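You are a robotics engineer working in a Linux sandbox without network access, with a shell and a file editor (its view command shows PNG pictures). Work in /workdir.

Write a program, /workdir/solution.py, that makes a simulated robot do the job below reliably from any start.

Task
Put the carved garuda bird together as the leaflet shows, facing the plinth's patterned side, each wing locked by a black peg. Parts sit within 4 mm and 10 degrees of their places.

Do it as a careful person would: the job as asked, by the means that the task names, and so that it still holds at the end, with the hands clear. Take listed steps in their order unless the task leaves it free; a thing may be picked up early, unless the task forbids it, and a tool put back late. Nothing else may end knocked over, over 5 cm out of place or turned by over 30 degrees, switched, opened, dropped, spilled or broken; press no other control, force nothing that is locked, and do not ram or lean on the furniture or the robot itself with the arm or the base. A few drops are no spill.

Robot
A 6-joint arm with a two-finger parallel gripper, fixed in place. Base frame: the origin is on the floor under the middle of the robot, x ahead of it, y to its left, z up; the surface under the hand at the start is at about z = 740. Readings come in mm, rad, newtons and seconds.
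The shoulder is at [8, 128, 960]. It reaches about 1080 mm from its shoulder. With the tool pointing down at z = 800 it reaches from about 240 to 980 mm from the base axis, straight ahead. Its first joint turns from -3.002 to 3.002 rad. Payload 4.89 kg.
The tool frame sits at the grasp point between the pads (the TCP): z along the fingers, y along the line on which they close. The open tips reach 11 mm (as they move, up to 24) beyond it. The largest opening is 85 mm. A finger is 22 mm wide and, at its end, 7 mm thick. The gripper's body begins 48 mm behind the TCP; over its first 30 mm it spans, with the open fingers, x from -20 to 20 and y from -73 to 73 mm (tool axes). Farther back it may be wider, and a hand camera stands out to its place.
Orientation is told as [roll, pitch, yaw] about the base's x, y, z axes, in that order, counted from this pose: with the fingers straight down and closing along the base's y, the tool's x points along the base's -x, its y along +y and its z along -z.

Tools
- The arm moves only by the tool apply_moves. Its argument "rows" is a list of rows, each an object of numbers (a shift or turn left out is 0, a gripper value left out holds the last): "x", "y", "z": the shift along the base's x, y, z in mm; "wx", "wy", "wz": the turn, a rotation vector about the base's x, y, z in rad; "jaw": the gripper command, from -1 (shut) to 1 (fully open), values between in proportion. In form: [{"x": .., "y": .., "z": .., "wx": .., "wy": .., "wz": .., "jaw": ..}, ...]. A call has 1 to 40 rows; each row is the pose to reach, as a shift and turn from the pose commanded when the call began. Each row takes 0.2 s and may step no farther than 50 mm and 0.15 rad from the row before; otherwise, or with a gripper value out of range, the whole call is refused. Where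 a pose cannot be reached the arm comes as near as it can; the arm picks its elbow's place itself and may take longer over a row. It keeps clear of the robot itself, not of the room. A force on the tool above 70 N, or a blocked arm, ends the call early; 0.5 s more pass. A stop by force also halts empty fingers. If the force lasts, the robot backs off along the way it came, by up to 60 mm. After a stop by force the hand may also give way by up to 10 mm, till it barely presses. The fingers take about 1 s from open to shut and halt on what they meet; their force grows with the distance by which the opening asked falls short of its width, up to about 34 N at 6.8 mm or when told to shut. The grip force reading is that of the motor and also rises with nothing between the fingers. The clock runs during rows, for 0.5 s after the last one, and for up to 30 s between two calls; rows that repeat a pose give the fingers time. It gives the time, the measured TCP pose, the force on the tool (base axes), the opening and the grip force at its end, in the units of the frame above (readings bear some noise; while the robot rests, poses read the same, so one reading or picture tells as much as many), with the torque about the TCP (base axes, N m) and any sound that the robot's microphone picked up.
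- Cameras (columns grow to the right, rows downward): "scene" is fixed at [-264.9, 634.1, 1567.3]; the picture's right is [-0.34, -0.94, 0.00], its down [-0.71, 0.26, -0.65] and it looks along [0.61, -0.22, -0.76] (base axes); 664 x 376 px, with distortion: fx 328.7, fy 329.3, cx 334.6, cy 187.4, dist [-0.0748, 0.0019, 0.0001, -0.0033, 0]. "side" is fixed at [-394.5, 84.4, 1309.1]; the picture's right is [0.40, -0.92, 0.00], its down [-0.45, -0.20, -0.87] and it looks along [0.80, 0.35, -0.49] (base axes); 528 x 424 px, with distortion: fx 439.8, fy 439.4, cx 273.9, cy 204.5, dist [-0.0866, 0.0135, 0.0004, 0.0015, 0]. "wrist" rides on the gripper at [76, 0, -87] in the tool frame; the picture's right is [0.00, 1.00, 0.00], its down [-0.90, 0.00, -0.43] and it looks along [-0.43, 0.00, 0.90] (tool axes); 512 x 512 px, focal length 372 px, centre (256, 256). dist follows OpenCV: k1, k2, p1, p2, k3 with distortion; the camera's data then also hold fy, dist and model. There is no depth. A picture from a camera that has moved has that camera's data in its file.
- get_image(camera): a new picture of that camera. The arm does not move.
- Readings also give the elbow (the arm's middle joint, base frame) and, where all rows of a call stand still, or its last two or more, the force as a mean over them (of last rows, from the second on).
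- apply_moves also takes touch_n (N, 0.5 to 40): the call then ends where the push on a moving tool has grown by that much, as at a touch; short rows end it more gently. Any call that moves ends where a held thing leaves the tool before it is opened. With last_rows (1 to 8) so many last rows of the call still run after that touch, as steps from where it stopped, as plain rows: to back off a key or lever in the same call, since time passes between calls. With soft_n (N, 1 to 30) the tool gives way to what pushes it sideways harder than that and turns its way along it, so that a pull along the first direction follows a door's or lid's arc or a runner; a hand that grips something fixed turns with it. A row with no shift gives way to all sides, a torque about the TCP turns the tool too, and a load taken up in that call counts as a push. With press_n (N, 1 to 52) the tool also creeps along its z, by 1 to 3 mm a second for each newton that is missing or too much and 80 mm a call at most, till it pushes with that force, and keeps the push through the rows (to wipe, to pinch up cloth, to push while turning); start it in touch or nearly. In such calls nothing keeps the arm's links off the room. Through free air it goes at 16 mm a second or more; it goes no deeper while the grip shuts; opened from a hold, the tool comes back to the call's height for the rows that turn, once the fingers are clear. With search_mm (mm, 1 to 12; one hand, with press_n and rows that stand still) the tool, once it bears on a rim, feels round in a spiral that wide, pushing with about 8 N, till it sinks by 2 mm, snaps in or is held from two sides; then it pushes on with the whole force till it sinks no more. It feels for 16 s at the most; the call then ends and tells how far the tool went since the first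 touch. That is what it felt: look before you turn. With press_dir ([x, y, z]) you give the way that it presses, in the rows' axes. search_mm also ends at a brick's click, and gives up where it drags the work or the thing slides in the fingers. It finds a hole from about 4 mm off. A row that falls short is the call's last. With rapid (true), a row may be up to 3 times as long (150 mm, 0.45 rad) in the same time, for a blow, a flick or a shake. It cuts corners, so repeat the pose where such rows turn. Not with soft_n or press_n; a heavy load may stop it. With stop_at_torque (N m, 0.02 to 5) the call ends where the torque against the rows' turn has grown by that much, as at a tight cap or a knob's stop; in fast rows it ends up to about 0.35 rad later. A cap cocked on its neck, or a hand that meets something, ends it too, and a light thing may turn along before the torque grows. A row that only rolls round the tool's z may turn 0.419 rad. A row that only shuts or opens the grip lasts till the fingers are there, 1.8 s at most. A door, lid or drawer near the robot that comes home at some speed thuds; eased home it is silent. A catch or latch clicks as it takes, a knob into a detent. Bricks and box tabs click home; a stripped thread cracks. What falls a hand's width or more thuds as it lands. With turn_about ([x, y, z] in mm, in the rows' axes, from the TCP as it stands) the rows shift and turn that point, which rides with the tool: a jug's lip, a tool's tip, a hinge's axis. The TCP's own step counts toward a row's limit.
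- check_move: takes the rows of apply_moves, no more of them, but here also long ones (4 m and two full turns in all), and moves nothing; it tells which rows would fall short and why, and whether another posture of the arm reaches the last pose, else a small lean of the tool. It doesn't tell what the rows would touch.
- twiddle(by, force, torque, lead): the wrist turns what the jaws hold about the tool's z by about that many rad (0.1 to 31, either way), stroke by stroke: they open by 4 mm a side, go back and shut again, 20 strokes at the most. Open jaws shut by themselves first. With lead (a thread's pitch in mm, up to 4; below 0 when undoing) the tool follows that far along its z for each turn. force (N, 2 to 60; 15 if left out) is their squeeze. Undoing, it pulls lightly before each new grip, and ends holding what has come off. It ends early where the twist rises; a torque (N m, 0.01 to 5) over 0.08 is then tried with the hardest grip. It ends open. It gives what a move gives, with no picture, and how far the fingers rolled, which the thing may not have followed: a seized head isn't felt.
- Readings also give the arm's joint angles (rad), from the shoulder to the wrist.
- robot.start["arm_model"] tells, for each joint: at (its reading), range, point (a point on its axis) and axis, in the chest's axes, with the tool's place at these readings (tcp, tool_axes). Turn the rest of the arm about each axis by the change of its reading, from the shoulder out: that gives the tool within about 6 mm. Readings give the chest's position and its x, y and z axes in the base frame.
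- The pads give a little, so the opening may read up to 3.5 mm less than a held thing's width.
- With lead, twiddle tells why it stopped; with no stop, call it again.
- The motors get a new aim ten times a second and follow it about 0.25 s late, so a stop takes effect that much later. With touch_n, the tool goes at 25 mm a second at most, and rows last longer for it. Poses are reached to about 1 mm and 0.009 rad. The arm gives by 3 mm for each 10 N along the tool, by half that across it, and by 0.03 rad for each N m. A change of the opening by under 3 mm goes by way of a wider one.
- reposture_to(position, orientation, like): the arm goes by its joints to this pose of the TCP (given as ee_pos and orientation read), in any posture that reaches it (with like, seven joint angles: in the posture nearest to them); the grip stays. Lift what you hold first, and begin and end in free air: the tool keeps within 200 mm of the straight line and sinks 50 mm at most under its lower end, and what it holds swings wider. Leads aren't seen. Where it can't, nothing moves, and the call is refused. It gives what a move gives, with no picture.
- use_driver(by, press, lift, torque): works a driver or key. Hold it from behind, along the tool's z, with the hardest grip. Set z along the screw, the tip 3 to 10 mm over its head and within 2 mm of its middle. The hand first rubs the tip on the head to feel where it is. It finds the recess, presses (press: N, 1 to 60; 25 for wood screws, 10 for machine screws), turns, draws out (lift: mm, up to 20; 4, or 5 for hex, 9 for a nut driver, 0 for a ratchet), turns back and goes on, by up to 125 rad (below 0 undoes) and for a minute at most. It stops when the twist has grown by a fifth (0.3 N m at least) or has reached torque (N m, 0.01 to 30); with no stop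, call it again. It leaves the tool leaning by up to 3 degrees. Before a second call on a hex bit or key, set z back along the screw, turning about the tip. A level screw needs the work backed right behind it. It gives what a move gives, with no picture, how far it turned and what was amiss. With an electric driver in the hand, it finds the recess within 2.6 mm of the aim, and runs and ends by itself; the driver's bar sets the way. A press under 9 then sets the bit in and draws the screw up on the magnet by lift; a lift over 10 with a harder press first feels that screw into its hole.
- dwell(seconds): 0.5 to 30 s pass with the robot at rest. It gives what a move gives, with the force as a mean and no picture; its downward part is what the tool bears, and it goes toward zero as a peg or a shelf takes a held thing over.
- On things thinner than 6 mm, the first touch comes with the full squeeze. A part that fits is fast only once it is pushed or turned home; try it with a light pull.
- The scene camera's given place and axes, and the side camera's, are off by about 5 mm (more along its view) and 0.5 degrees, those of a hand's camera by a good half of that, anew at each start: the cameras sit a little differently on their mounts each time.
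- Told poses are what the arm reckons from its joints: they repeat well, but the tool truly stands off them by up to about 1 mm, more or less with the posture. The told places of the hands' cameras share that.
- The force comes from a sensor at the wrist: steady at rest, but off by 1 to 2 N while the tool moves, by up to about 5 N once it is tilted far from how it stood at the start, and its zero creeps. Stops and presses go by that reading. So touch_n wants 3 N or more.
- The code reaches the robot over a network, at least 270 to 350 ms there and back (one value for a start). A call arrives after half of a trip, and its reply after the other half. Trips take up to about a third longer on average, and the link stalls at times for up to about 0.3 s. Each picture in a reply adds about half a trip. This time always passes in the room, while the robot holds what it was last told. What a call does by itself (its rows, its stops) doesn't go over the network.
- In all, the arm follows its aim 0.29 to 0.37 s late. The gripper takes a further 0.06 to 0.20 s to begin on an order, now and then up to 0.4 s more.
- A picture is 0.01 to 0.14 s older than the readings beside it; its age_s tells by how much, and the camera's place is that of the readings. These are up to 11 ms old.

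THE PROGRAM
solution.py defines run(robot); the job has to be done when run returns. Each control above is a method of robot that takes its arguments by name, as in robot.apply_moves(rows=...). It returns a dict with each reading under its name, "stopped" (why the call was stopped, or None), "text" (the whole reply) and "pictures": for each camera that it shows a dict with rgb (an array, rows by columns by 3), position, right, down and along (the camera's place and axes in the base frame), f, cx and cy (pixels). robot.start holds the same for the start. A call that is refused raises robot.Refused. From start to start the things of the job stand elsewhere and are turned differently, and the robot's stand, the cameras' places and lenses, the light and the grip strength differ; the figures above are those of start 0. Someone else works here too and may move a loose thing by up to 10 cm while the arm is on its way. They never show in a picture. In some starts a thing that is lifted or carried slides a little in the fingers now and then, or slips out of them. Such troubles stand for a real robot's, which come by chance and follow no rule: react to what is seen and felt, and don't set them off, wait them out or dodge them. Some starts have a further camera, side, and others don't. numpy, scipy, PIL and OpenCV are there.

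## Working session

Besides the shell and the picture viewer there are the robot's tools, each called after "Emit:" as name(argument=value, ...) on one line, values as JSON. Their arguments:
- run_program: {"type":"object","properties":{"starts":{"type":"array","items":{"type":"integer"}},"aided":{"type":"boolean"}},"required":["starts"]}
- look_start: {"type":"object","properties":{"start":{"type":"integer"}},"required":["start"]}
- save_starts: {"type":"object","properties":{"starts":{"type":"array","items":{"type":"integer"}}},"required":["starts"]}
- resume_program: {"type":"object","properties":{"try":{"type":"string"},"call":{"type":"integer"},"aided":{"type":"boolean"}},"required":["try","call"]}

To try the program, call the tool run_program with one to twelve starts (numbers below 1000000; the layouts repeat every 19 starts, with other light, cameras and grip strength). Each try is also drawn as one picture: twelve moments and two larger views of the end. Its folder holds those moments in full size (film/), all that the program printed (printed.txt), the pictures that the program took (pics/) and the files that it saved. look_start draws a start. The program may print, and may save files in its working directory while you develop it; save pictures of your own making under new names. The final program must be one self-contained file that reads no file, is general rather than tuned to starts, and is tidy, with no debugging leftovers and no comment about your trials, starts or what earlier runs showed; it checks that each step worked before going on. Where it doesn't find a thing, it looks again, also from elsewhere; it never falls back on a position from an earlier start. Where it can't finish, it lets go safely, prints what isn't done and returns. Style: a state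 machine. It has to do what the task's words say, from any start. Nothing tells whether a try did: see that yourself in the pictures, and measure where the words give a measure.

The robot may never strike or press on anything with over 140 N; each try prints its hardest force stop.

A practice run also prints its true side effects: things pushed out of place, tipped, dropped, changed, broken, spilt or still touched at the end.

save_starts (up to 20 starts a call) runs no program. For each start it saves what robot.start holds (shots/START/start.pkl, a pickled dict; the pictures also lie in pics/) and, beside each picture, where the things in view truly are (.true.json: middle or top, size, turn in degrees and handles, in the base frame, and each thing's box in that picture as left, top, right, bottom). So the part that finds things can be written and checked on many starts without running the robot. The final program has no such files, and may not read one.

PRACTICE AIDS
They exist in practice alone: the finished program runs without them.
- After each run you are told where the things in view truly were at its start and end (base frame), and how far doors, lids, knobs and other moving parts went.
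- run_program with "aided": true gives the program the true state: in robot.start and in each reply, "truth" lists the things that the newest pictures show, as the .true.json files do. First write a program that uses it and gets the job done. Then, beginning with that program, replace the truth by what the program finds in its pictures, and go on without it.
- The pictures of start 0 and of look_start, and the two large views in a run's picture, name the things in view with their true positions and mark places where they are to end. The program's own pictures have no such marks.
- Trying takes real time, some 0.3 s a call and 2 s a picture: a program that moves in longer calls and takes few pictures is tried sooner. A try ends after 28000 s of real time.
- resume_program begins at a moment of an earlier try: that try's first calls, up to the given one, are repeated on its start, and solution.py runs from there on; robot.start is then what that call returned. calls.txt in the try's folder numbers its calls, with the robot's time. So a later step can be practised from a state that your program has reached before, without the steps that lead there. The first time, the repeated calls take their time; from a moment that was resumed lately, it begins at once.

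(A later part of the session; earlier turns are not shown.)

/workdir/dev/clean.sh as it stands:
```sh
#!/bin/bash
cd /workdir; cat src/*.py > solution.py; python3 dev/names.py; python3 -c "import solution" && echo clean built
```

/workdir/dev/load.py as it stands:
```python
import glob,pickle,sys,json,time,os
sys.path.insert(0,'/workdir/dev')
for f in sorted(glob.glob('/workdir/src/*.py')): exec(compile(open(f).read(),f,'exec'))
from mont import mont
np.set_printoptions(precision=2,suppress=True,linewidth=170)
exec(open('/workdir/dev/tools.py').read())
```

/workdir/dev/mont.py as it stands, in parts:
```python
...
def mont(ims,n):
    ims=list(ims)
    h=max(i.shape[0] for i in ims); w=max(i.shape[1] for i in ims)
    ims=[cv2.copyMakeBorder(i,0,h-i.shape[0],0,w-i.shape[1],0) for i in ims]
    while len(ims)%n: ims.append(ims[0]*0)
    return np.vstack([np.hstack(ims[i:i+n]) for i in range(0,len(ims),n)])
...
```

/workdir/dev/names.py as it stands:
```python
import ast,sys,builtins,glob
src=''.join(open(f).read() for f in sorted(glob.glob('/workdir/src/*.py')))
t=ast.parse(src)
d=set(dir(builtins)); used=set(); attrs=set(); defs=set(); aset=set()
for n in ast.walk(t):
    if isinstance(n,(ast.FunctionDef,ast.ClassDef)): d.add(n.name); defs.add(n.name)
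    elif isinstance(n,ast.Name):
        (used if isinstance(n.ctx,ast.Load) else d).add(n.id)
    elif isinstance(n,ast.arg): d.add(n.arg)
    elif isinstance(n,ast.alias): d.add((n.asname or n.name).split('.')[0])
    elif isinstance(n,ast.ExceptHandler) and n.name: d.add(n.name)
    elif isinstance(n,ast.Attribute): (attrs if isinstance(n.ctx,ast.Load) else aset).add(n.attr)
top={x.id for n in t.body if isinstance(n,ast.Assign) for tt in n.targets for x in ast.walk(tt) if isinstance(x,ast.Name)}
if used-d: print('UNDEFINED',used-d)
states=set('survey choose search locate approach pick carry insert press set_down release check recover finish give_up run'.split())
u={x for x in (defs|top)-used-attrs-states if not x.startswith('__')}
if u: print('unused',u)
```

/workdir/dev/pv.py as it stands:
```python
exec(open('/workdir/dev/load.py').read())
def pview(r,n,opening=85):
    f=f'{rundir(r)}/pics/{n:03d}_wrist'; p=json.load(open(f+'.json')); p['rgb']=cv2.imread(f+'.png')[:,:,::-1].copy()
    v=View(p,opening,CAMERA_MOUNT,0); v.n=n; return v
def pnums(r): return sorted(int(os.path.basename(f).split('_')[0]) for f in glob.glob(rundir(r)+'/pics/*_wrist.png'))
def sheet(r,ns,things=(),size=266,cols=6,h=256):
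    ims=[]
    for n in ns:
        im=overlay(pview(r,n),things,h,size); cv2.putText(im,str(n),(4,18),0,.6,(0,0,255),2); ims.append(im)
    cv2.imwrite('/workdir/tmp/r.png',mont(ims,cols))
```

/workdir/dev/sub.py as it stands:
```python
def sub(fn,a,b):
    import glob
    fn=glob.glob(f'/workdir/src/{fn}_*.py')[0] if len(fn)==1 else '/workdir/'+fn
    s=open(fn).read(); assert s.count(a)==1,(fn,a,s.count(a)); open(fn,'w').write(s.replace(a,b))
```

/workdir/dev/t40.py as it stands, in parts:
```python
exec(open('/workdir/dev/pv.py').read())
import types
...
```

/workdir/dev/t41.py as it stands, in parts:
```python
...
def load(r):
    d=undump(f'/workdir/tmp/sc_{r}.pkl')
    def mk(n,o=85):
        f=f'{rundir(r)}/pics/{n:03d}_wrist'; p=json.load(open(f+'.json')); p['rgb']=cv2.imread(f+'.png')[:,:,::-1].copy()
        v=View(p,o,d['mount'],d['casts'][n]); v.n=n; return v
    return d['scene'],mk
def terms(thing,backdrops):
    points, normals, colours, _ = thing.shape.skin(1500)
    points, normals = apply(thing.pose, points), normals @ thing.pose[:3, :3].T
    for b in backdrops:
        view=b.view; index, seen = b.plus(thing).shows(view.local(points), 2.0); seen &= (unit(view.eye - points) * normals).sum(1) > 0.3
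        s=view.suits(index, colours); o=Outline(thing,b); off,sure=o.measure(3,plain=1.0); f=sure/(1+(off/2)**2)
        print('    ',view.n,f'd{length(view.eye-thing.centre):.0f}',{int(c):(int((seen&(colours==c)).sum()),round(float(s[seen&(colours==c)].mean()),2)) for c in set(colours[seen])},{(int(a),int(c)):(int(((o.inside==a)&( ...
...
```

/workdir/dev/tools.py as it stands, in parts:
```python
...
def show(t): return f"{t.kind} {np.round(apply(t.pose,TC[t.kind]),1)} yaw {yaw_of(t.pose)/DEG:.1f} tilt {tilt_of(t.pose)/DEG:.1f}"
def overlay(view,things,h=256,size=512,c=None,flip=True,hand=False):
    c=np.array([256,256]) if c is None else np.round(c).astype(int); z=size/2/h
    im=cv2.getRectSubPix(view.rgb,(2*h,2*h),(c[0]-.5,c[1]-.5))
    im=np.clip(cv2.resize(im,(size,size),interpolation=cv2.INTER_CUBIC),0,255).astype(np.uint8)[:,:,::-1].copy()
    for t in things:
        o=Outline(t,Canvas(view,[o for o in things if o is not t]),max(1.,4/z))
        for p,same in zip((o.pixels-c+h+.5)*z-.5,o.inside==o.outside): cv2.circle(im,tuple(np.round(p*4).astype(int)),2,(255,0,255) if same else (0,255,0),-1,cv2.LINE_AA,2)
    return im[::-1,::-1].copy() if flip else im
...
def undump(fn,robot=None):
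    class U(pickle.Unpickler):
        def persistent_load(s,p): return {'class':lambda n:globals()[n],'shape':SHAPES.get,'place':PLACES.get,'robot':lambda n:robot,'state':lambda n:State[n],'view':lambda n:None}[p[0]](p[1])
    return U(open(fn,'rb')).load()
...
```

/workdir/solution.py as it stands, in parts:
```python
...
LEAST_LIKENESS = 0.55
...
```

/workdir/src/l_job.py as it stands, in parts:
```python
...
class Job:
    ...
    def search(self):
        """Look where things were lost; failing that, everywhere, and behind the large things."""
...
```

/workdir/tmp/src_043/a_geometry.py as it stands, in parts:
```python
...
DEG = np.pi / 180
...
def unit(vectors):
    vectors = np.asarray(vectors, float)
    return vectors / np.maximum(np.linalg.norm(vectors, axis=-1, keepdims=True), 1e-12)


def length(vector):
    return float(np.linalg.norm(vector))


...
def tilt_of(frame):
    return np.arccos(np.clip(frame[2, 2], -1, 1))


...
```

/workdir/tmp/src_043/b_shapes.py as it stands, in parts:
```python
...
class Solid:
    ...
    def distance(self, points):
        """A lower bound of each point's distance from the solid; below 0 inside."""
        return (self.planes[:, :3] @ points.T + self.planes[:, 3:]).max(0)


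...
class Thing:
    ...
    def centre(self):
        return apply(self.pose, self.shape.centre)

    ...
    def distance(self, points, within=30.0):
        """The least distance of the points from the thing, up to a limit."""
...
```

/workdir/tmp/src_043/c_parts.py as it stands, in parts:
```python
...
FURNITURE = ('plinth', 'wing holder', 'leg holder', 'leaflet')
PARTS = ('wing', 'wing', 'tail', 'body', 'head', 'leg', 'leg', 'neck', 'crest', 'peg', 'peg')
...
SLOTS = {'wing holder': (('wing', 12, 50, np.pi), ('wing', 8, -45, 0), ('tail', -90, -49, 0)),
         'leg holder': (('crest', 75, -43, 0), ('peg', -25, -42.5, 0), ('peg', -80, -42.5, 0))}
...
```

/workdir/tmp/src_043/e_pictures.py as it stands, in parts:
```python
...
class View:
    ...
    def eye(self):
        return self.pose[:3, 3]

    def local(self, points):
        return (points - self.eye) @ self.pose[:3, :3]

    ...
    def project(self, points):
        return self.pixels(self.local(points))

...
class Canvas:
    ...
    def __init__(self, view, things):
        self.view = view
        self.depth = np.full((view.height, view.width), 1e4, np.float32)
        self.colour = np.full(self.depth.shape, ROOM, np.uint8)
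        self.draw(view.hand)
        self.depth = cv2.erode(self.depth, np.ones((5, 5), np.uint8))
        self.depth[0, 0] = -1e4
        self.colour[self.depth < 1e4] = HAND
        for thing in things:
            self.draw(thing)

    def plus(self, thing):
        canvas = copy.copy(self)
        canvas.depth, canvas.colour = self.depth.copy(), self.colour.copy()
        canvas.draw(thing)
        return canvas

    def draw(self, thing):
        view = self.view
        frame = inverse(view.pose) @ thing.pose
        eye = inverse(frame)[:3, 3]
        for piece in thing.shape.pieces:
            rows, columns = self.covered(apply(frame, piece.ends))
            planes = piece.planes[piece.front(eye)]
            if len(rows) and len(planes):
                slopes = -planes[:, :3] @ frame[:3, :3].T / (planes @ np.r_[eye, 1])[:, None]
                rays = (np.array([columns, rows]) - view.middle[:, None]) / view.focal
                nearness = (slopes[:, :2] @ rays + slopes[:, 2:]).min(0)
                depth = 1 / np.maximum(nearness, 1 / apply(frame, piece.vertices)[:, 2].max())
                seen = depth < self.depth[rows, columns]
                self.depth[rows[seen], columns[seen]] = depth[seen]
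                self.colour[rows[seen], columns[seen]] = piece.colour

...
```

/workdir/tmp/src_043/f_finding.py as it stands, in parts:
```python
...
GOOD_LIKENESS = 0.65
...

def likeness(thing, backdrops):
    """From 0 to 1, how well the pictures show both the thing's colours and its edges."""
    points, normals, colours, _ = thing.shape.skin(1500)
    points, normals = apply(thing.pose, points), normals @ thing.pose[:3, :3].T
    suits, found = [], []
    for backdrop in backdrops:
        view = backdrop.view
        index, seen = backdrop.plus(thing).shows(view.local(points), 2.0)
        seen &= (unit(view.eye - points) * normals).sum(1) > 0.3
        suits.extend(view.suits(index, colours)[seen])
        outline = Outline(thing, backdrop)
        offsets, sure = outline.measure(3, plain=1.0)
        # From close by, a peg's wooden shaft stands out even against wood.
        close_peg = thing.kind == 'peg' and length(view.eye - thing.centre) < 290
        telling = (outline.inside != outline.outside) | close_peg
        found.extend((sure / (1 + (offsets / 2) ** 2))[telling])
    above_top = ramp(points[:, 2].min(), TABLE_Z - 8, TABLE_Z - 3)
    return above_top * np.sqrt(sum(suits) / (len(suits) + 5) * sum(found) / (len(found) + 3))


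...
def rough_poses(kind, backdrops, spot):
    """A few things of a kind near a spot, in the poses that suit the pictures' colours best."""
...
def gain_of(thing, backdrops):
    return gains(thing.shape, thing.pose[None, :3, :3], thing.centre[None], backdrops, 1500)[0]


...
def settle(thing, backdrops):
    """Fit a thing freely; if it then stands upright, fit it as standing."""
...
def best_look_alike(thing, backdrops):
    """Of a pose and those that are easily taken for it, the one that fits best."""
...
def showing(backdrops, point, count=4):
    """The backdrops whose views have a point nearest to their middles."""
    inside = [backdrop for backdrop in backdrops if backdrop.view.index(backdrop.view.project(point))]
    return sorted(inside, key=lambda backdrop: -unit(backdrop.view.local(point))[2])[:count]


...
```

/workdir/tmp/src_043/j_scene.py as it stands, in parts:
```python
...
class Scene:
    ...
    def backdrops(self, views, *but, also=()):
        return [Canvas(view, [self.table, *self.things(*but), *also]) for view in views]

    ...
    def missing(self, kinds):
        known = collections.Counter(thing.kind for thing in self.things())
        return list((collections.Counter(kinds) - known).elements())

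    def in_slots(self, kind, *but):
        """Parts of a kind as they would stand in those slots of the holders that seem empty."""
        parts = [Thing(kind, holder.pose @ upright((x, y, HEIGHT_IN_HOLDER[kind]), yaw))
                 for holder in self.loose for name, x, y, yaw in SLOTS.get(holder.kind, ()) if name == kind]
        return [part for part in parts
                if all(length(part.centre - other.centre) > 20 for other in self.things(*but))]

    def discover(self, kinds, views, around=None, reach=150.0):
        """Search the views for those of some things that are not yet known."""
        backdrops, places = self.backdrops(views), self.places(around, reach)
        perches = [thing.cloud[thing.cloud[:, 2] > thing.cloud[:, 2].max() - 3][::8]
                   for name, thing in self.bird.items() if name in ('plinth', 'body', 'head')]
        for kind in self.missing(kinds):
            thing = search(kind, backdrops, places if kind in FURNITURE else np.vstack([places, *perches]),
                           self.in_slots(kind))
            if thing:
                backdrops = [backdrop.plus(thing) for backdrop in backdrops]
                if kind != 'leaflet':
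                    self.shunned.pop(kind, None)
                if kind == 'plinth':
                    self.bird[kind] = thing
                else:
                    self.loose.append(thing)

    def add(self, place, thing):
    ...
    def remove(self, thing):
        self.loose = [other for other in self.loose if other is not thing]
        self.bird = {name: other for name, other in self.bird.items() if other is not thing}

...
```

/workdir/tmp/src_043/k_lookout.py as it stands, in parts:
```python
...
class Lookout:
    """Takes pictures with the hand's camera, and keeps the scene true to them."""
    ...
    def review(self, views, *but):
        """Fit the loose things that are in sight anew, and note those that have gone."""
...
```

View /workdir/tmp/r.png

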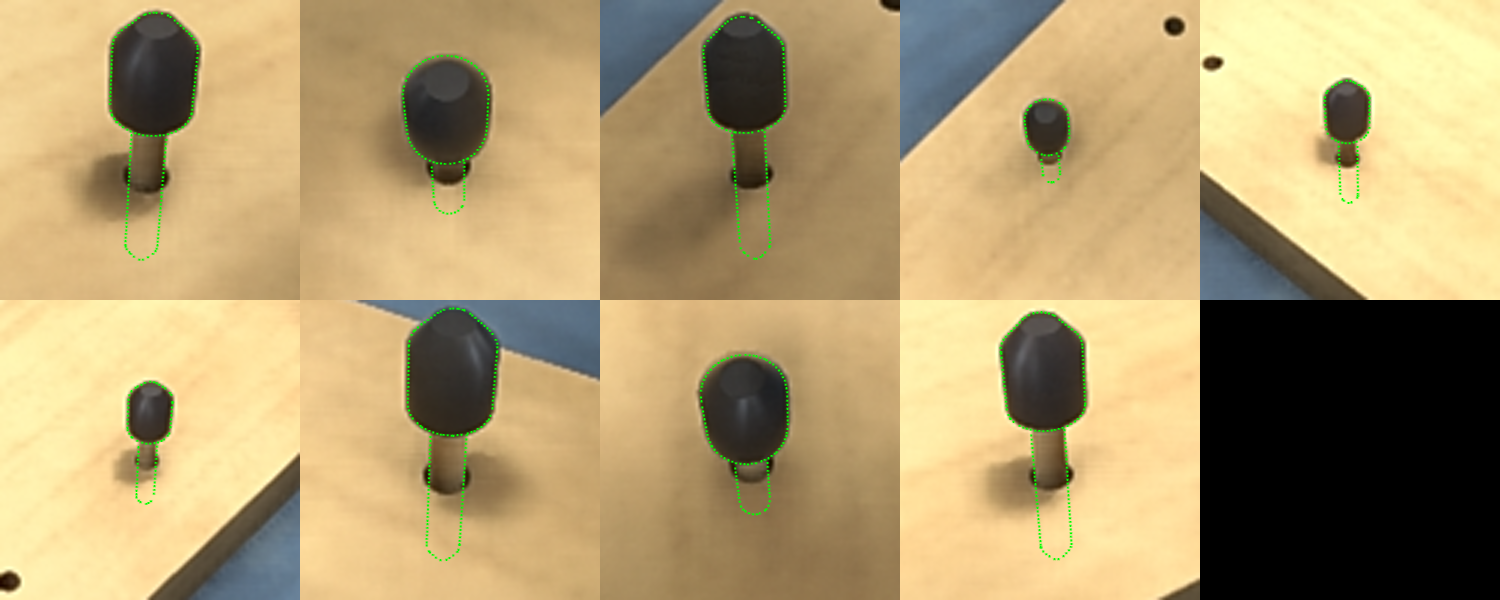

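```bash
cd /workdir && cat > dev/t42.py <<'E'
__name__='x'
exec(open('/workdir/dev/t41.py').read())
ims=[]
scene,mk=load('043_start101'); peg=[t for t in scene.loose if t.kind=='peg'][1]; scene.remove(peg)
for t in list(scene.loose):
    if t.kind in('leg','body','wing'): scene.remove(t)
V=[mk(n) for n in (273,276,279)]
import types; lk=Lookout(types.SimpleNamespace(),scene)
print([show(t) for t in scene.loose if t.kind=='neck'])
lk.review([mk(n) for n in (256,259)]); lk.review([mk(n) for n in (262,265,268)]); lk.review(V)
print([show(t) for t in scene.loose if t.kind=='neck'],[t.kind for t in scene.lost])
scene.discover(['peg','peg','neck'],V,peg.centre,260); p=scene.loose[-1]; B=scene.backdrops(V,p); print(show(p),likeness(p,B),gain_of(p,B)); terms(p,B)
h=scene.in_slots('peg',p)[0]; print('hint',gain_of(h,B))
ims+=[overlay(v,[p],50,250,v.project(p.centre)) for v in V]
V2=[mk(n) for n in (345,348)]; B=scene.backdrops(V2,p)
for s in (p,rough_poses('peg',B,p.centre)[0]):
    g=best_look_alike(s,B); print(show(g),likeness(g,B)); terms(g,B); ims+=[overlay(v,[g],80,250,v.project(g.centre)) for v in V2]
ims=ims[:6]
for r in ('043_start97','043_start100','043_start92'):
    scene,mk=load(r); p=[t for t in scene.loose if t.kind=='peg'][1]
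    ns=[n for n in pnums(r)[1:22] if mk(n).eye[2]>1030]; B=showing(scene.backdrops([mk(n) for n in ns],p),p.centre)
    print(r,show(p),likeness(p,B),gain_of(p,B)/(len(B)+.5)); terms(p,B)
    ims+=[overlay(b.view,[p],40,250,b.view.project(p.centre)) for b in (B+B)[:4]]
    for h in scene.in_slots('peg',p):
        B=showing(scene.backdrops([mk(n) for n in ns],p),h.centre); f=best_look_alike(h,B); print('   hint',likeness(settle(h,B),B),show(f),likeness(f,B),gain_of(h,B)/(len(B)+.5))
        ims+=[overlay(B[0].view,[h],40,250,B[0].view.project(h.centre))]
r='043_start102'; scene,mk=load(r); bad=[t for t in scene.loose if t.kind in('wing','tail') and tilt_of(t.pose)>.5]
ns=[n for n in pnums(r)[1:22] if mk(n).eye[2]>1030]; BB=scene.backdrops([mk(n) for n in ns],*bad)
for p in bad+scene.in_slots('wing',*bad)+scene.in_slots('tail',*bad):
    B=showing(BB,p.centre); f=settle(p,B); print(r,show(p),likeness(p,B),likeness(f,B),gain_of(p,B)/(len(B)+.5))
    ims+=[overlay(b.view,[f],100,250,b.view.project(p.centre)) for b in (B+B)[:3]]
cv2.imwrite('tmp/r.png',mont(ims,6))
E
rm -f tmp/r.png; python3 dev/t42.py
```

```text
['neck [360.4 458.1 768.5] yaw 19.6 tilt 0.1']
['neck [361.3 458.4 768.4] yaw 18.4 tilt 0.1'] []
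peg [346.3 505.1 745.8] yaw 82.1 tilt 77.4 0.7457901982792433 128.86021141362994
     273 d333 {} {}
     276 d282 {6: (144, 0.79)} {(6, 1): (3, 0.05), (6, 0): (8, 0.96)}
     279 d382 {6: (128, 0.9)} {(6, 1): (1, 0.39), (6, 0): (7, 0.94)}
hint 82.1683833293026
peg [345.  499.4 762.1] yaw 63.2 tilt 110.3 0.4228254778714295
     345 d195 {1: (235, 0.9), 6: (233, 0.34)} {(1, 5): (1, 0.97), (6, 1): (18, 0.11), (1, 1): (19, 0.3), (1, 8): (1, 1.0), (1, 4): (1, 0.8), (6, 0): (5, 0.81), (1, 6): (1, 0.0)}
     348 d197 {1: (193, 0.89), 6: (258, 0.34)} {(6, 1): (18, 0.11), (1, 1): (18, 0.33), (6, 0): (6, 0.81)}
peg [354.8 511.2 759.3] yaw 7.7 tilt 124.5 0.6876241788415117
     345 d209 {1: (174, 0.92)} {(1, 1): (10, 0.52), (1, 8): (1, 0.88), (1, 5): (4, 0.83)}
     348 d203 {1: (168, 0.92), 6: (7, 0.01)} {(1, 1): (16, 0.48), (1, 4): (1, 0.73), (1, 5): (2, 0.99)}
043_start97 peg [279.9 630.2 745.1] yaw -3.9 tilt 88.4 0.7641292445639154 116.62437293419663
     9 d440 {1: (263, 0.71), 6: (274, 0.76)} {(1, 0): (19, 0.94), (1, 6): (2, 0.97), (6, 1): (1, 0.98), (6, 0): (12, 0.86)}
     13 d519 {} {}
     17 d555 {1: (163, 0.62), 6: (309, 0.56)} {(1, 0): (8, 0.85), (6, 1): (2, 0.63), (6, 0): (11, 0.5)}
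     2 d452 {1: (221, 0.79), 6: (239, 0.79)} {(1, 0): (19, 0.95), (1, 6): (3, 0.98), (6, 0): (17, 0.9)}
   hint 0.03556255835802991 peg [141.7 504.9 775.6] yaw 130.6 tilt 72.8 0.25863967428146867 -95.75246675884303
   hint 0.09735528939044664 peg [ 85.5 508.2 772.8] yaw 129.1 tilt 67.1 0.2424926434804478 -91.25222709387174
043_start100 peg [ 98.1 715.9 746.2] yaw -31.8 tilt 91.0 0.7956535046896536 171.9700033044835
     24 d455 {1: (262, 0.65), 6: (259, 0.77)} {(1, 0): (18, 0.95), (1, 6): (3, 0.94), (6, 1): (1, 0.54), (6, 0): (11, 0.98)}
     36 d469 {1: (245, 0.67), 6: (308, 0.69)} {(1, 0): (17, 0.93), (1, 6): (3, 0.97), (6, 0): (11, 0.96)}
     17 d502 {1: (209, 0.63), 6: (295, 0.62)} {(1, 0): (14, 0.88), (6, 1): (1, 1.0), (6, 0): (13, 0.89)}
     21 d451 {1: (236, 0.75), 6: (253, 0.79)} {(1, 0): (20, 0.99), (1, 6): (2, 0.94), (6, 0): (15, 0.89)}
   hint 0.08958323445469567 peg [135.8 453.4 782.7] yaw -155.2 tilt 83.2 0.2505834788548703 -128.8913504040032
   hint 0.14119937754215942 peg [ 83.9 503.6 784.5] yaw -11.0 tilt 85.4 0.30795001092932933 -129.3925380912372
043_start92 peg [ 30.6 556.9 760. ] yaw -101.7 tilt 39.6 0.7577774031744559 132.15113182164737
     5 d437 {1: (203, 0.62), 6: (310, 0.65)} {(1, 0): (13, 0.91), (6, 1): (15, 0.97)}
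     2 d436 {1: (196, 0.65), 6: (310, 0.78)} {(1, 0): (14, 0.98), (6, 1): (12, 0.99), (6, 0): (3, 0.52)}
     32 d508 {1: (218, 0.69), 6: (296, 0.61)} {(1, 0): (13, 0.9), (6, 1): (15, 0.94), (1, 1): (1, 1.0)}
     28 d520 {1: (214, 0.57), 6: (324, 0.69)} {(1, 0): (11, 0.68), (6, 1): (8, 0.82), (1, 1): (1, 0.49), (6, 0): (6, 0.79)}
   hint 0.0 peg [105.8 554.5 790.4] yaw 110.0 tilt 60.9 0.34044204722661814 -92.72986185561291
   hint 0.06873031327199154 peg [ 69.7 561.7 767.7] yaw 155.9 tilt 86.4 0.24608766675693403 -123.52283838522219
043_start102 wing [568.1 391.5 813.5] yaw -172.5 tilt 69.1 0.765270753428602 0.7835065357592765 583.1889134304328
043_start102 tail [693.6 420.1 771.4] yaw -168.0 tilt 75.1 0.7465670929468301 0.7364907799115548 299.5650836238521
043_start102 wing [694.8 419.  793. ] yaw 9.3 tilt 0.0 0.8258794293754469 0.8429015466474628 344.3559382160241
043_start102 tail [547.9 390.9 807. ] yaw 9.3 tilt 0.0 0.7723727829439169 0.857334987800825 596.2495529073799
```

View /workdir/tmp/r.png

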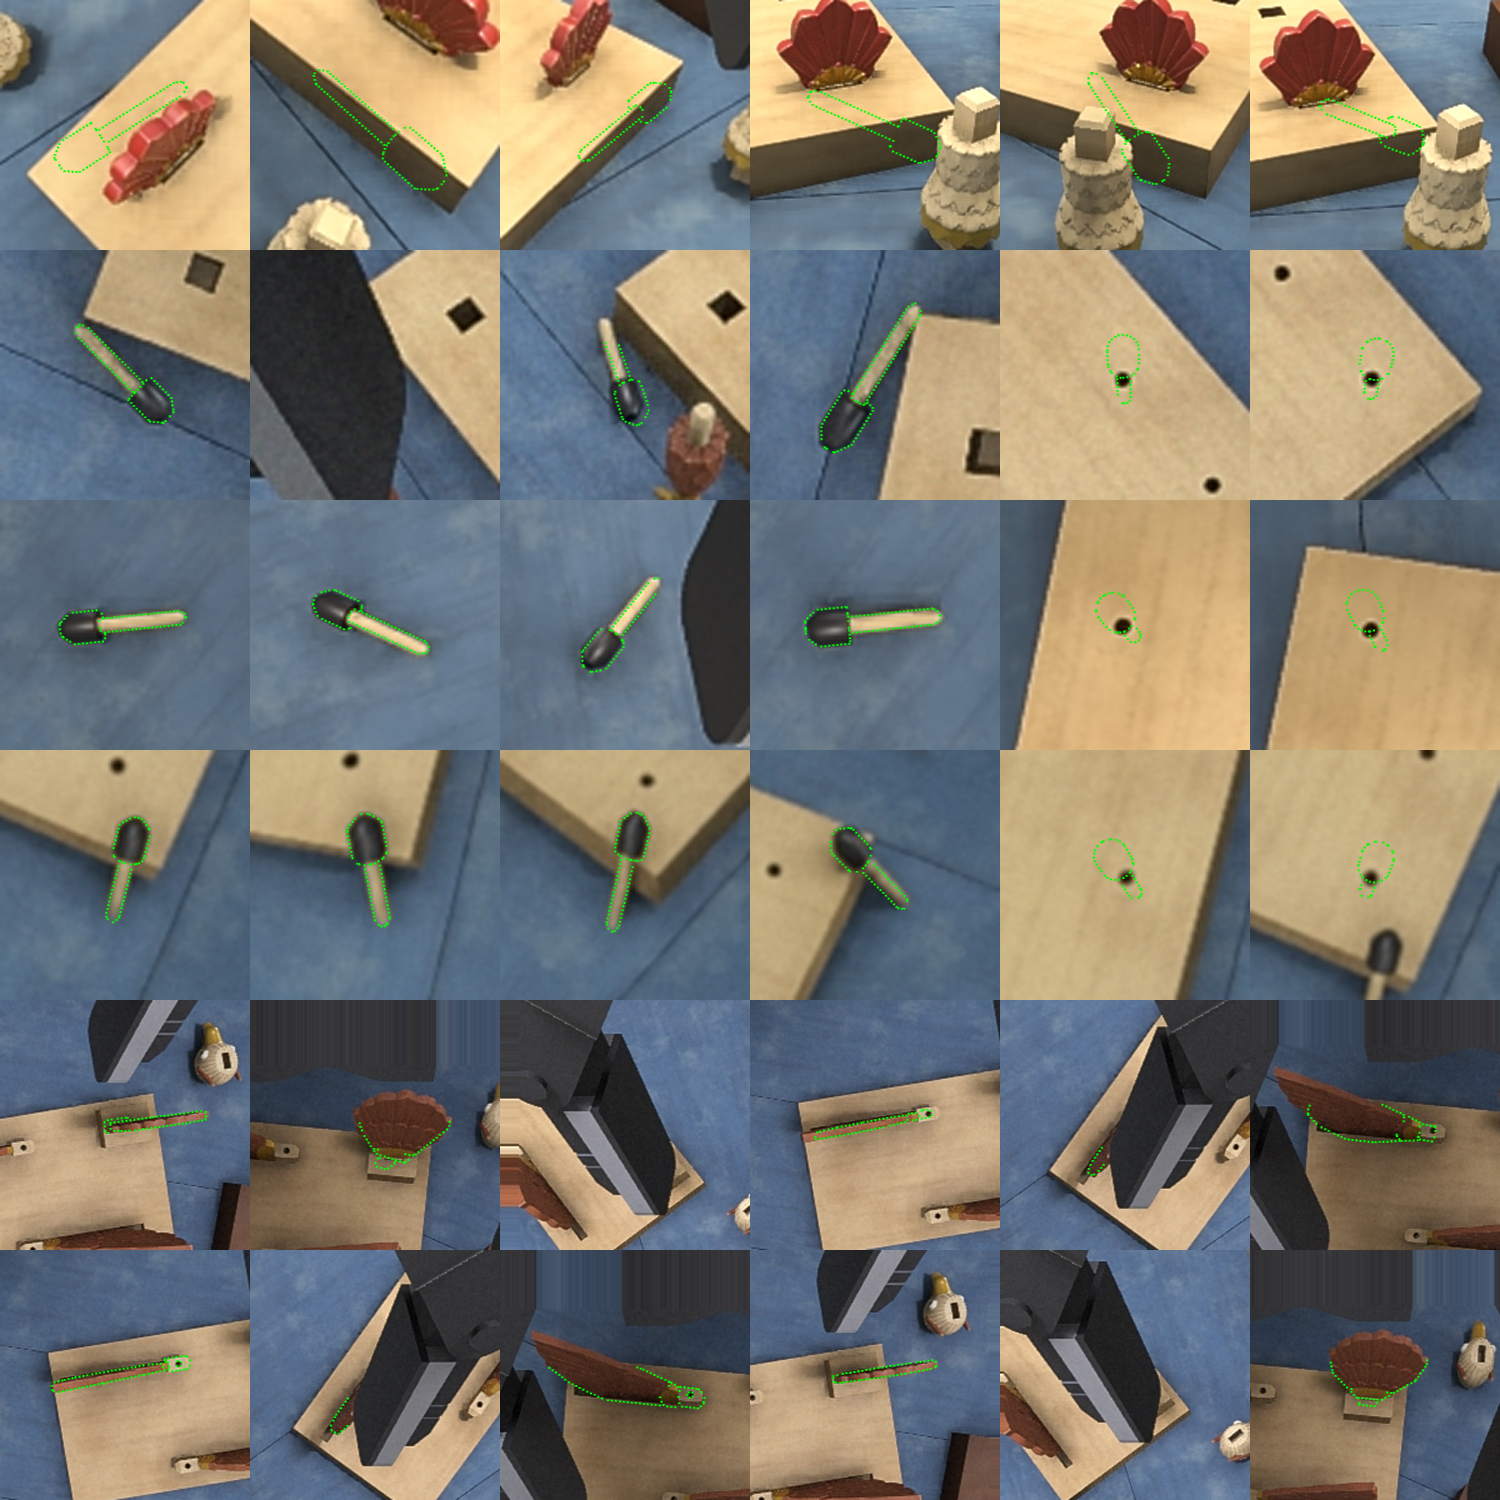

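```bash
cd /workdir && sed -n '/^class Thing/,$p' src/b_shapes.py; cat dev/sub.py; grep -n "Canvas(" src/*.py | cut -c1-150; grep -n "hints" src/*.py | cut -c1-150
```

```text
class Thing:
    """A shape at a pose, with the grasps that have been tried on it."""

    def __init__(self, kind, frame, shape=None):
        self.kind, self.pose, self.tried = kind, frame, []
        self.shape = shape or SHAPES[kind]

    @property
    def centre(self):
        return apply(self.pose, self.shape.centre)

    @property
    def vertices(self):
        return apply(self.pose, self.shape.vertices)

    @property
    def cloud(self):
        return apply(self.pose, self.shape.cloud)

    def at(self, frame):
        return Thing(self.kind, frame, self.shape)

    def distance(self, points, within=30.0):
        """The least distance of the points from the thing, up to a limit."""
        def near(body, local):
            x, y, z = (local > body.low[:, None] - within) & (local < body.high[:, None] + within)
            return local[:, x & y & z]

        back = inverse(self.pose)
        points = near(self.shape, back[:3, :3] @ points.T + back[:3, 3:])
        for solid in self.shape.solids if points.size else ():
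            within = solid.distance(near(solid, points).T).min(initial=within)
        return within
def sub(fn,a,b):
    import glob
    fn=glob.glob(f'/workdir/src/{fn}_*.py')[0] if len(fn)==1 else '/workdir/'+fn
    s=open(fn).read(); assert s.count(a)==1,(fn,a,s.count(a)); open(fn,'w').write(s.replace(a,b))
src/e_pictures.py:34:    canvas = Canvas(View(picture, opening, CAMERA_MOUNT, 0), [])
src/f_finding.py:363:        outline = Outline(self.at(view.tool @ self.pose), Canvas(view, []), 2.0)
src/j_scene.py:20:        index, seen = Canvas(view, []).shows(view.local(self.cells))
src/j_scene.py:70:        return [Canvas(view, [self.table, *self.things(*but), *also]) for view in views]
src/l_job.py:208:        if not any(in_sight(self.scene.bird[name], Canvas(view, []), 0.15) for name in anchors):
src/f_finding.py:222:def best_of(kind, candidates, backdrops, hints=()):
src/f_finding.py:225:    for thing in (*hints, *candidates):
src/f_finding.py:229:            rough.append((max(gain, enough * (thing in hints)), thing, near))
src/f_finding.py:240:def search(kind, backdrops, places, hints=()):
src/f_finding.py:241:    """A thing of a kind, over one of these places or like one of the hints; or None."""
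src/f_finding.py:248:    return (best_of(kind, roughly_at(spots[:4]), backdrops, hints)
src/k_lookout.py:152:        hints = [hint for hint in scene.in_slots(part.kind, part) if length(hint.centre - part.centre) < 20]
src/k_lookout.py:154:                for thing in (part, rough_poses(part.kind, backdrops, part.centre)[0], *hints)]
```

```bash
cd /workdir && diff -r src tmp/src_043 && python3 - <<'E'
exec(open('dev/sub.py').read())
sub('e','''        self.view = view
        self.depth = np.full(''','''        self.view, self.things = view, ()
        self.depth = np.full(''')
sub('e','''    def draw(self, thing):
        view = self.view
''','''    def draw(self, thing):
        view, self.things = self.view, (*self.things, thing)
''')
sub('f','''def likeness(thing, backdrops):
    """From 0 to 1, how well the pictures show both the thing's colours and its edges."""
''','''def buried(thing, backdrop):
    """Whether a part's middle would be inside the plinth or a holder."""
    blocks = [other for other in backdrop.things if other.kind in ('plinth', *SLOTS)]
    return thing.kind in PARTS and any(other.distance(thing.centre[None], 1) < -1 for other in blocks)


def likeness(thing, backdrops):
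    """From 0 to 1, how well the pictures show both the thing's colours and its edges."""
    if not backdrops or buried(thing, backdrops[0]):
        return 0.0
''')
sub('f','''def best_of(kind, candidates''','''def first_standing(things, backdrops):
    """The first of some upright things that the pictures show well; or None."""
    for thing in things:
        near = showing(backdrops, thing.centre)
        fitted = settle(thing, near) if near else thing
        if tilt_of(fitted.pose) < 10 * DEG and likeness(fitted, near) > GOOD_LIKENESS:
            return fitted
    return None


def best_of(kind, candidates''')
sub('j','''        """Search the views for those of some things that are not yet known."""
''','''        """Search the views for things not yet known: large ones, then parts in slots, then the rest."""
''')
sub('j','''        for kind in self.missing(kinds):
            thing = search(kind, backdrops, places if kind in FURNITURE else np.vstack([places, *perches]),
                           self.in_slots(kind))
            if thing:
                backdrops = [backdrop.plus(thing) for backdrop in backdrops]
                if kind != 'leaflet':
                    self.shunned.pop(kind, None)
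                if kind == 'plinth':
                    self.bird[kind] = thing
                else:
                    self.loose.append(thing)
''','''        finders = ((FURNITURE, lambda kind: search(kind, backdrops, places)),
                   (PARTS, lambda kind: first_standing(self.in_slots(kind), backdrops)),
                   (PARTS, lambda kind: search(kind, backdrops, np.vstack([places, *perches]),
                                               self.in_slots(kind))))
        for group, find in finders:
            for thing in filter(None, (find(kind) for kind in self.missing(kinds) if kind in group)):
                backdrops = [backdrop.plus(thing) for backdrop in backdrops]
                self.note_found(thing)

    def note_found(self, thing):
        if thing.kind != 'leaflet':
            self.shunned.pop(thing.kind, None)
        if thing.kind == 'plinth':
            self.bird['plinth'] = thing
        else:
            self.loose.append(thing)
''')
sub('k','''        hints = [hint for hint in scene.in_slots(part.kind, part) if length(hint.centre - part.centre) < 20]
''','''        hints = [hint for hint in scene.in_slots(part.kind, part) if length(hint.centre - part.centre) < 40]
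''')
E
mkdir -p tmp/sc_old && cp tmp/sc_043* tmp/sc_old/ && time (for s in 92 97 101 102 103 104; do echo 043_start$s; done | OMP_NUM_THREADS=1 xargs -P 2 -n1 python3 dev/t40.py)
rm -f tmp/r.png; python3 - <<'E'
exec(open('dev/pv.py').read())
ims=[]
for r,c in (('043_start97',None),('043_start100',None)):
    n=pnums(r)
    sc=undump(f'/workdir/tmp/sc_old/sc_{r}.pkl')['scene']; pegs=[t for t in sc.loose if t.kind=='peg']
    k=0
    for m in n[20:]:
        v=pview(r,m)
        if any(unit(v.local(p.centre))[2]>.995 and length(v.eye-p.centre)<400 for p in pegs) and k<12:
            im=overlay(v,pegs,256,266); cv2.putText(im,f'{r[-3:]} {m}',(4,18),0,.6,(0,0,255),2); ims.append(im); k+=1
    while len(ims)%6: ims.append(np.zeros_like(ims[0]))
cv2.imwrite('tmp/r.png',mont(ims,6))
E
```

```text
043_start92 missing [] ['wing holder [687.1 442.8 753. ] yaw 4.6 tilt 0.0', 'wing [644.7 489.7 792.9] yaw -176.0 tilt 0.5', 'wing [748.7 402.7 792.8] yaw 4.7 tilt 0.3', 'tail [602.6 385.1 807.3] yaw 3.7 tilt 0.2', 'peg [ 25.9 464.5 746.2] yaw 175.7 tilt 89.9', 'peg [ 30.6 556.9 760. ] yaw -101.7 tilt 39.6']
043_start97 missing [] ['wing holder [763.8 450.  753. ] yaw -5.4 tilt 0.0', 'wing [729.4 503.9 792.7] yaw 174.5 tilt 0.2', 'wing [817.3 399.7 792.8] yaw -5.4 tilt 0.3', 'tail [669.6 410.7 807.4] yaw -5.1 tilt 0.0', 'peg [  7.5 460.4 746.3] yaw 42.9 tilt 91.1', 'peg [279.9 630.2 745.1] yaw -3.9 tilt 88.4']
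043_start102 missing [] ['wing holder [628.8 453.8 753. ] yaw 9.3 tilt 0.0', 'wing [583.  497.2 792.9] yaw -169.9 tilt 0.5', 'wing [693.8 418.8 790.5] yaw 9.0 tilt 1.4', 'tail [548.2 388.9 807. ] yaw 9.4 tilt 0.1', 'peg [-44.7 523.  746.9] yaw -165.9 tilt 91.3', 'peg [-45.1 721.9 746. ] yaw 101.7 tilt 90.1']
043_start101 missing [] ['wing holder [793. 445. 753.] yaw -24.5 tilt 0.0', 'wing [778.8 506.2 792.9] yaw 155.4 tilt 0.2', 'wing [827.5 380.  792.8] yaw -24.4 tilt 0.3', 'tail [691.3 436.7 807.1] yaw -24.3 tilt 0.3', 'peg [181.1 777.2 746.5] yaw 72.3 tilt 89.8', 'peg [235.5 538.7 784.8] yaw 9.8 tilt 101.2']
043_start103 missing [] ['wing holder [752.3 305.  753. ] yaw -1.3 tilt 0.0', 'wing [714.8 355.5 793. ] yaw 179.1 tilt 0.4', 'wing [809.8 258.6 792.8] yaw -1.6 tilt 0.4', 'tail [661.4 257.4 807.4] yaw -1.5 tilt 0.4', 'peg [150.8 377.  767. ] yaw -13.6 tilt 0.0', 'peg [309.  489.6 746.7] yaw 120.9 tilt 89.5']
043_start104 missing [] ['wing holder [842.5 346.2 753. ] yaw -16.8 tilt 0.0', 'wing [820.3 405.5 792.6] yaw 162.9 tilt 0.7', 'wing [885.6 286.3 792.9] yaw -16.6 tilt 0.5', 'tail [742.6 324.4 807.2] yaw -18.0 tilt 0.2', 'peg [113.3 493.1 745.7] yaw -24.7 tilt 92.6', 'peg [166.6 368.7 746.7] yaw 82.6 tilt 93.1']
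real	1m15.102s
user	2m22.350s
sys	0m1.096s
```

View /workdir/tmp/r.png

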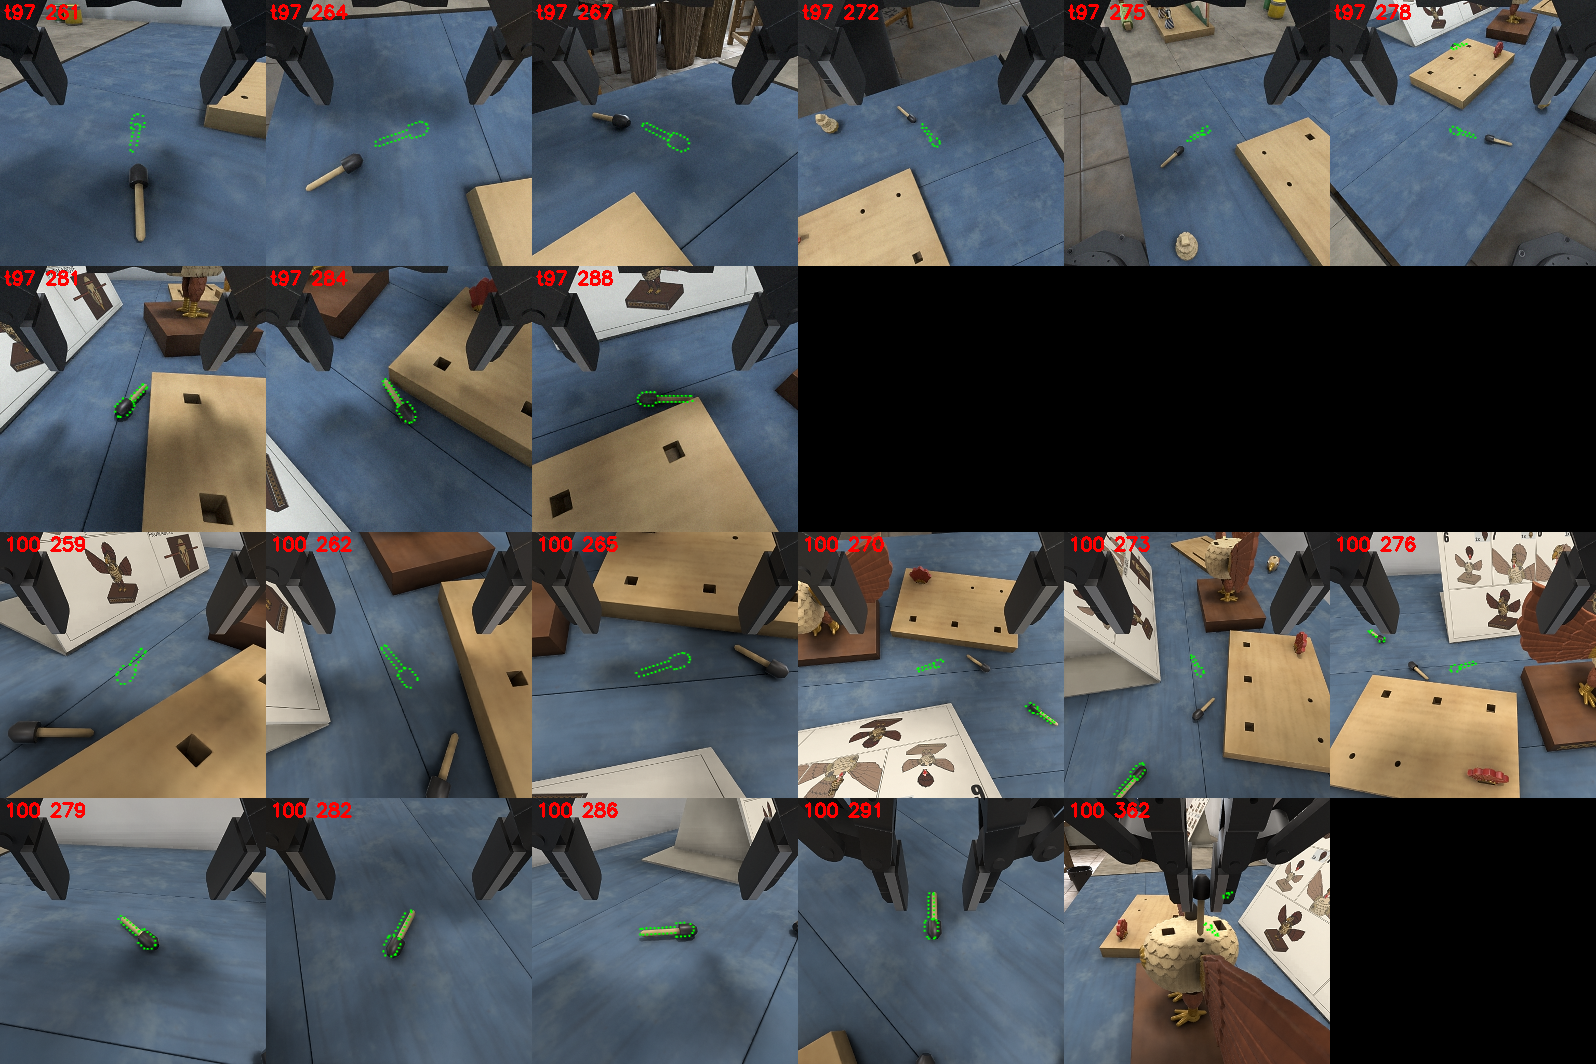

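```bash
cd /workdir && cat > dev/t43.py <<'E'
__name__='x'
exec(open('/workdir/dev/t41.py').read())
for s in (92,94,95,96,97,98,99,100,101,102,103,104):
    r=f'043_start{s}'; scene,mk=load(r)
    V=[v for v in map(mk,pnums(r)[1:22]) if v.eye[2]>1030]
    real=[t for t in scene.loose if t.kind in PARTS]; scene.loose=[t for t in scene.loose if t.kind in FURNITURE]; BB=scene.backdrops(V); o=[]
    for k in ('wing','tail','crest','peg'):
        for h in scene.in_slots(k):
            B=showing(BB,h.centre); f=settle(h,B); there=any(t.kind==k and length(t.centre-h.centre)<25 for t in real)
            o.append(f"{k}{'+' if there else '-'} {likeness(f,B):.2f}/{tilt_of(f.pose)/DEG:.0f}")
    print(s,' '.join(o))
E
python3 dev/t43.py
```

```text
92 wing+ 0.84/0 wing+ 0.79/0 tail+ 0.80/0 crest+ 0.72/0 peg- 0.00/0 peg- 0.07/6
94 wing+ 0.85/0 wing+ 0.80/0 tail+ 0.71/0 crest+ 0.78/0 peg- 0.05/0 peg- 0.00/5
95 wing+ 0.83/0 wing+ 0.83/0 tail+ 0.80/0 crest+ 0.77/0 peg- 0.05/0 peg- 0.06/0
96 wing+ 0.85/0 wing+ 0.83/0 tail+ 0.81/0 crest+ 0.76/0 peg- 0.06/6 peg- 0.13/13
97 wing+ 0.83/0 wing+ 0.78/0 tail+ 0.74/0 crest+ 0.74/0 peg- 0.00/2 peg- 0.09/0
98 wing+ 0.85/0 wing+ 0.86/0 tail+ 0.82/0 crest+ 0.70/0 peg- 0.05/5 peg- 0.07/2
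99 wing+ 0.85/0 wing+ 0.85/0 tail+ 0.80/0 crest+ 0.76/0 peg- 0.00/5 peg- 0.07/3
100 wing+ 0.83/0 wing+ 0.80/0 tail+ 0.79/0 crest+ 0.74/0 peg- 0.09/0 peg- 0.14/4
101 wing+ 0.88/0 wing+ 0.80/0 tail+ 0.72/0 crest+ 0.75/0 peg+ 0.59/0 peg- 0.08/0
102 wing+ 0.79/0 wing+ 0.84/0 tail+ 0.86/0 crest+ 0.75/0 peg- 0.07/0 peg- 0.05/2
103 wing+ 0.78/0 wing+ 0.84/0 tail+ 0.80/0 crest+ 0.81/0 peg+ 0.68/0 peg- 0.00/3
104 wing+ 0.86/0 wing+ 0.84/0 tail+ 0.82/0 crest+ 0.74/0 peg- 0.12/19 peg- 0.07/0
```

```bash
cd /workdir && python3 - <<'E'
exec(open('dev/sub.py').read())
sub('f','likeness(fitted, near) > GOOD_LIKENESS','likeness(fitted, near) > LEAST_LIKENESS')
E
dev/clean.sh && cp solution.py tmp/solution_044.py && cp -r src tmp/src_044 && diff tmp/solution_043.py solution.py
```

```text
unused {'shove'}
clean built
704c704
<         self.view = view
---
>         self.view, self.things = view, ()
721c721
<         view = self.view
---
>         view, self.things = self.view, (*self.things, thing)
885a886,891
> def buried(thing, backdrop):
>     """Whether a part's middle would be inside the plinth or a holder."""
>     blocks = [other for other in backdrop.things if other.kind in ('plinth', *SLOTS)]
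>     return thing.kind in PARTS and any(other.distance(thing.centre[None], 1) < -1 for other in blocks)
> 
> 
887a894,895
>     if not backdrops or buried(thing, backdrops[0]):
>         return 0.0
1044a1053,1062
> def first_standing(things, backdrops):
>     """The first of some upright things that the pictures show well; or None."""
>     for thing in things:
>         near = showing(backdrops, thing.centre)
>         fitted = settle(thing, near) if near else thing
>         if tilt_of(fitted.pose) < 10 * DEG and likeness(fitted, near) > LEAST_LIKENESS:
>             return fitted
>     return None
> 
> 
1925c1943
<         """Search the views for those of some things that are not yet known."""
---
>         """Search the views for things not yet known: large ones, then parts in slots, then the rest."""
1929,1932c1947,1952
<         for kind in self.missing(kinds):
<             thing = search(kind, backdrops, places if kind in FURNITURE else np.vstack([places, *perches]),
<                            self.in_slots(kind))
<             if thing:
---
>         finders = ((FURNITURE, lambda kind: search(kind, backdrops, places)),
>                    (PARTS, lambda kind: first_standing(self.in_slots(kind), backdrops)),
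>                    (PARTS, lambda kind: search(kind, backdrops, np.vstack([places, *perches]),
>                                                self.in_slots(kind))))
>         for group, find in finders:
>             for thing in filter(None, (find(kind) for kind in self.missing(kinds) if kind in group)):
1934,1939c1954,1962
<                 if kind != 'leaflet':
<                     self.shunned.pop(kind, None)
<                 if kind == 'plinth':
<                     self.bird[kind] = thing
<                 else:
<                     self.loose.append(thing)
---
>                 self.note_found(thing)
> 
>     def note_found(self, thing):
>         if thing.kind != 'leaflet':
>             self.shunned.pop(thing.kind, None)
>         if thing.kind == 'plinth':
>             self.bird['plinth'] = thing
>         else:
>             self.loose.append(thing)
2151c2174
<         hints = [hint for hint in scene.in_slots(part.kind, part) if length(hint.centre - part.centre) < 20]
---
>         hints = [hint for hint in scene.in_slots(part.kind, part) if length(hint.centre - part.centre) < 40]
```

Emit:
run_program(starts=[101,102])

```text
start 101: the program ran to its end; ended at 1025 s after 566 calls; force stops 0; side effects: none; picture: runs/044_start101/film.png
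truly, at the start (base frame, mm): bird plinth middle [512.0, 517.0, 754.0], turned -9.0 degrees; carved bird body middle [384.0, 359.0, 768.0], turned 83.0 degrees; bird leg middle [100.0, 687.0, 780.0], turned -158.0 degrees; carved wing middle [780.0, 508.0, 793.0], turned 155.0 degrees; black locking peg middle [182.0, 778.0, 746.0], turned -115.0 degrees; bird leg middle [131.0, 447.0, 780.0], turned -145.0 degrees; carved wing middle [830.0, 380.0, 793.0], turned -25.0 degrees; black locking peg middle [241.0, 526.0, 767.0], turned 3.0 degrees; fan-shaped tail middle [692.0, 438.0, 807.0], turned -25.0 degrees; bird neck middle [362.0, 460.0, 768.0], turned 16.0 degrees; beaked bird head middle [595.0, 339.0, 756.0], turned 143.0 degrees; red crest middle [340.0, 531.0, 773.0], turned 3.0 degrees
truly, at the end (base frame, mm): bird plinth middle [512.0, 517.0, 754.0], turned -9.0 degrees; carved bird body middle [513.0, 524.0, 846.0], turned -9.0 degrees; bird leg middle [497.0, 520.0, 791.0], turned -9.0 degrees; carved wing middle [586.0, 516.0, 885.0], turned -9.0 degrees; black locking peg middle [495.0, 531.0, 865.0], turned 45.0 degrees; bird leg middle [527.0, 515.0, 791.0], turned -9.0 degrees; carved wing middle [442.0, 540.0, 885.0], turned 170.0 degrees; black locking peg middle [532.0, 525.0, 865.0], turned -88.0 degrees; fan-shaped tail middle [517.0, 550.0, 915.0], turned -9.0 degrees; bird neck middle [510.0, 504.0, 889.0], turned 81.0 degrees; beaked bird head middle [509.0, 495.0, 922.0], turned -10.0 degrees; red crest middle [510.0, 504.0, 949.0], turned 81.0 degrees; bird leaflet middle [543.0, 789.0, 873.0], turned -7.0 degrees; leg holder middle [263.0, 569.0, 751.0], turned 3.0 degrees; wing holder middle [795.0, 446.0, 753.0], turned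 -25.0 degrees
LOCATE: the tail is not where it was
The bird is put together.

start 102: the program ran to its end; ended at 823 s after 453 calls; force stops 0; side effects: none; picture: runs/044_start102/film.png
truly, at the start (base frame, mm): bird plinth middle [370.0, 517.0, 754.0], turned -9.0 degrees; carved bird body middle [249.0, 398.0, 768.0], turned 58.0 degrees; bird leg middle [-52.0, 445.0, 780.0], turned 22.0 degrees; carved wing middle [583.0, 496.0, 793.0], turned -171.0 degrees; black locking peg middle [-45.0, 722.0, 746.0], turned -106.0 degrees; bird leg middle [9.0, 683.0, 780.0], turned -134.0 degrees; carved wing middle [696.0, 419.0, 793.0], turned 9.0 degrees; black locking peg middle [-44.0, 523.0, 746.0], turned 76.0 degrees; fan-shaped tail middle [549.0, 390.0, 807.0], turned 9.0 degrees; bird neck middle [160.0, 358.0, 768.0], turned -92.0 degrees; beaked bird head middle [465.0, 323.0, 756.0], turned 12.0 degrees; red crest middle [199.0, 515.0, 773.0], turned 2.0 degrees; wing holder middle [630.0, 454.0, 753.0], turned 9.0 degrees
truly, at the end (base frame, mm): bird plinth middle [370.0, 517.0, 754.0], turned -9.0 degrees; carved bird body middle [372.0, 524.0, 846.0], turned -9.0 degrees; bird leg middle [385.0, 515.0, 791.0], turned -10.0 degrees; carved wing middle [300.0, 540.0, 885.0], turned 171.0 degrees; black locking peg middle [390.0, 525.0, 865.0], turned -109.0 degrees; bird leg middle [355.0, 519.0, 791.0], turned -9.0 degrees; carved wing middle [444.0, 517.0, 885.0], turned -9.0 degrees; black locking peg middle [354.0, 531.0, 865.0], turned 93.0 degrees; fan-shaped tail middle [375.0, 550.0, 915.0], turned -9.0 degrees; bird neck middle [369.0, 505.0, 889.0], turned -9.0 degrees; beaked bird head middle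 [368.0, 496.0, 922.0], turned -9.0 degrees; red crest middle [369.0, 506.0, 949.0], turned 80.0 degrees; bird leaflet middle [410.0, 769.0, 873.0], turned -6.0 degrees; leg holder middle [122.0, 554.0, 751.0], turned 2.0 degrees; wing holder middle [630.0, 454.0, 753.0], turned 9.0 degrees
The bird is put together.
```

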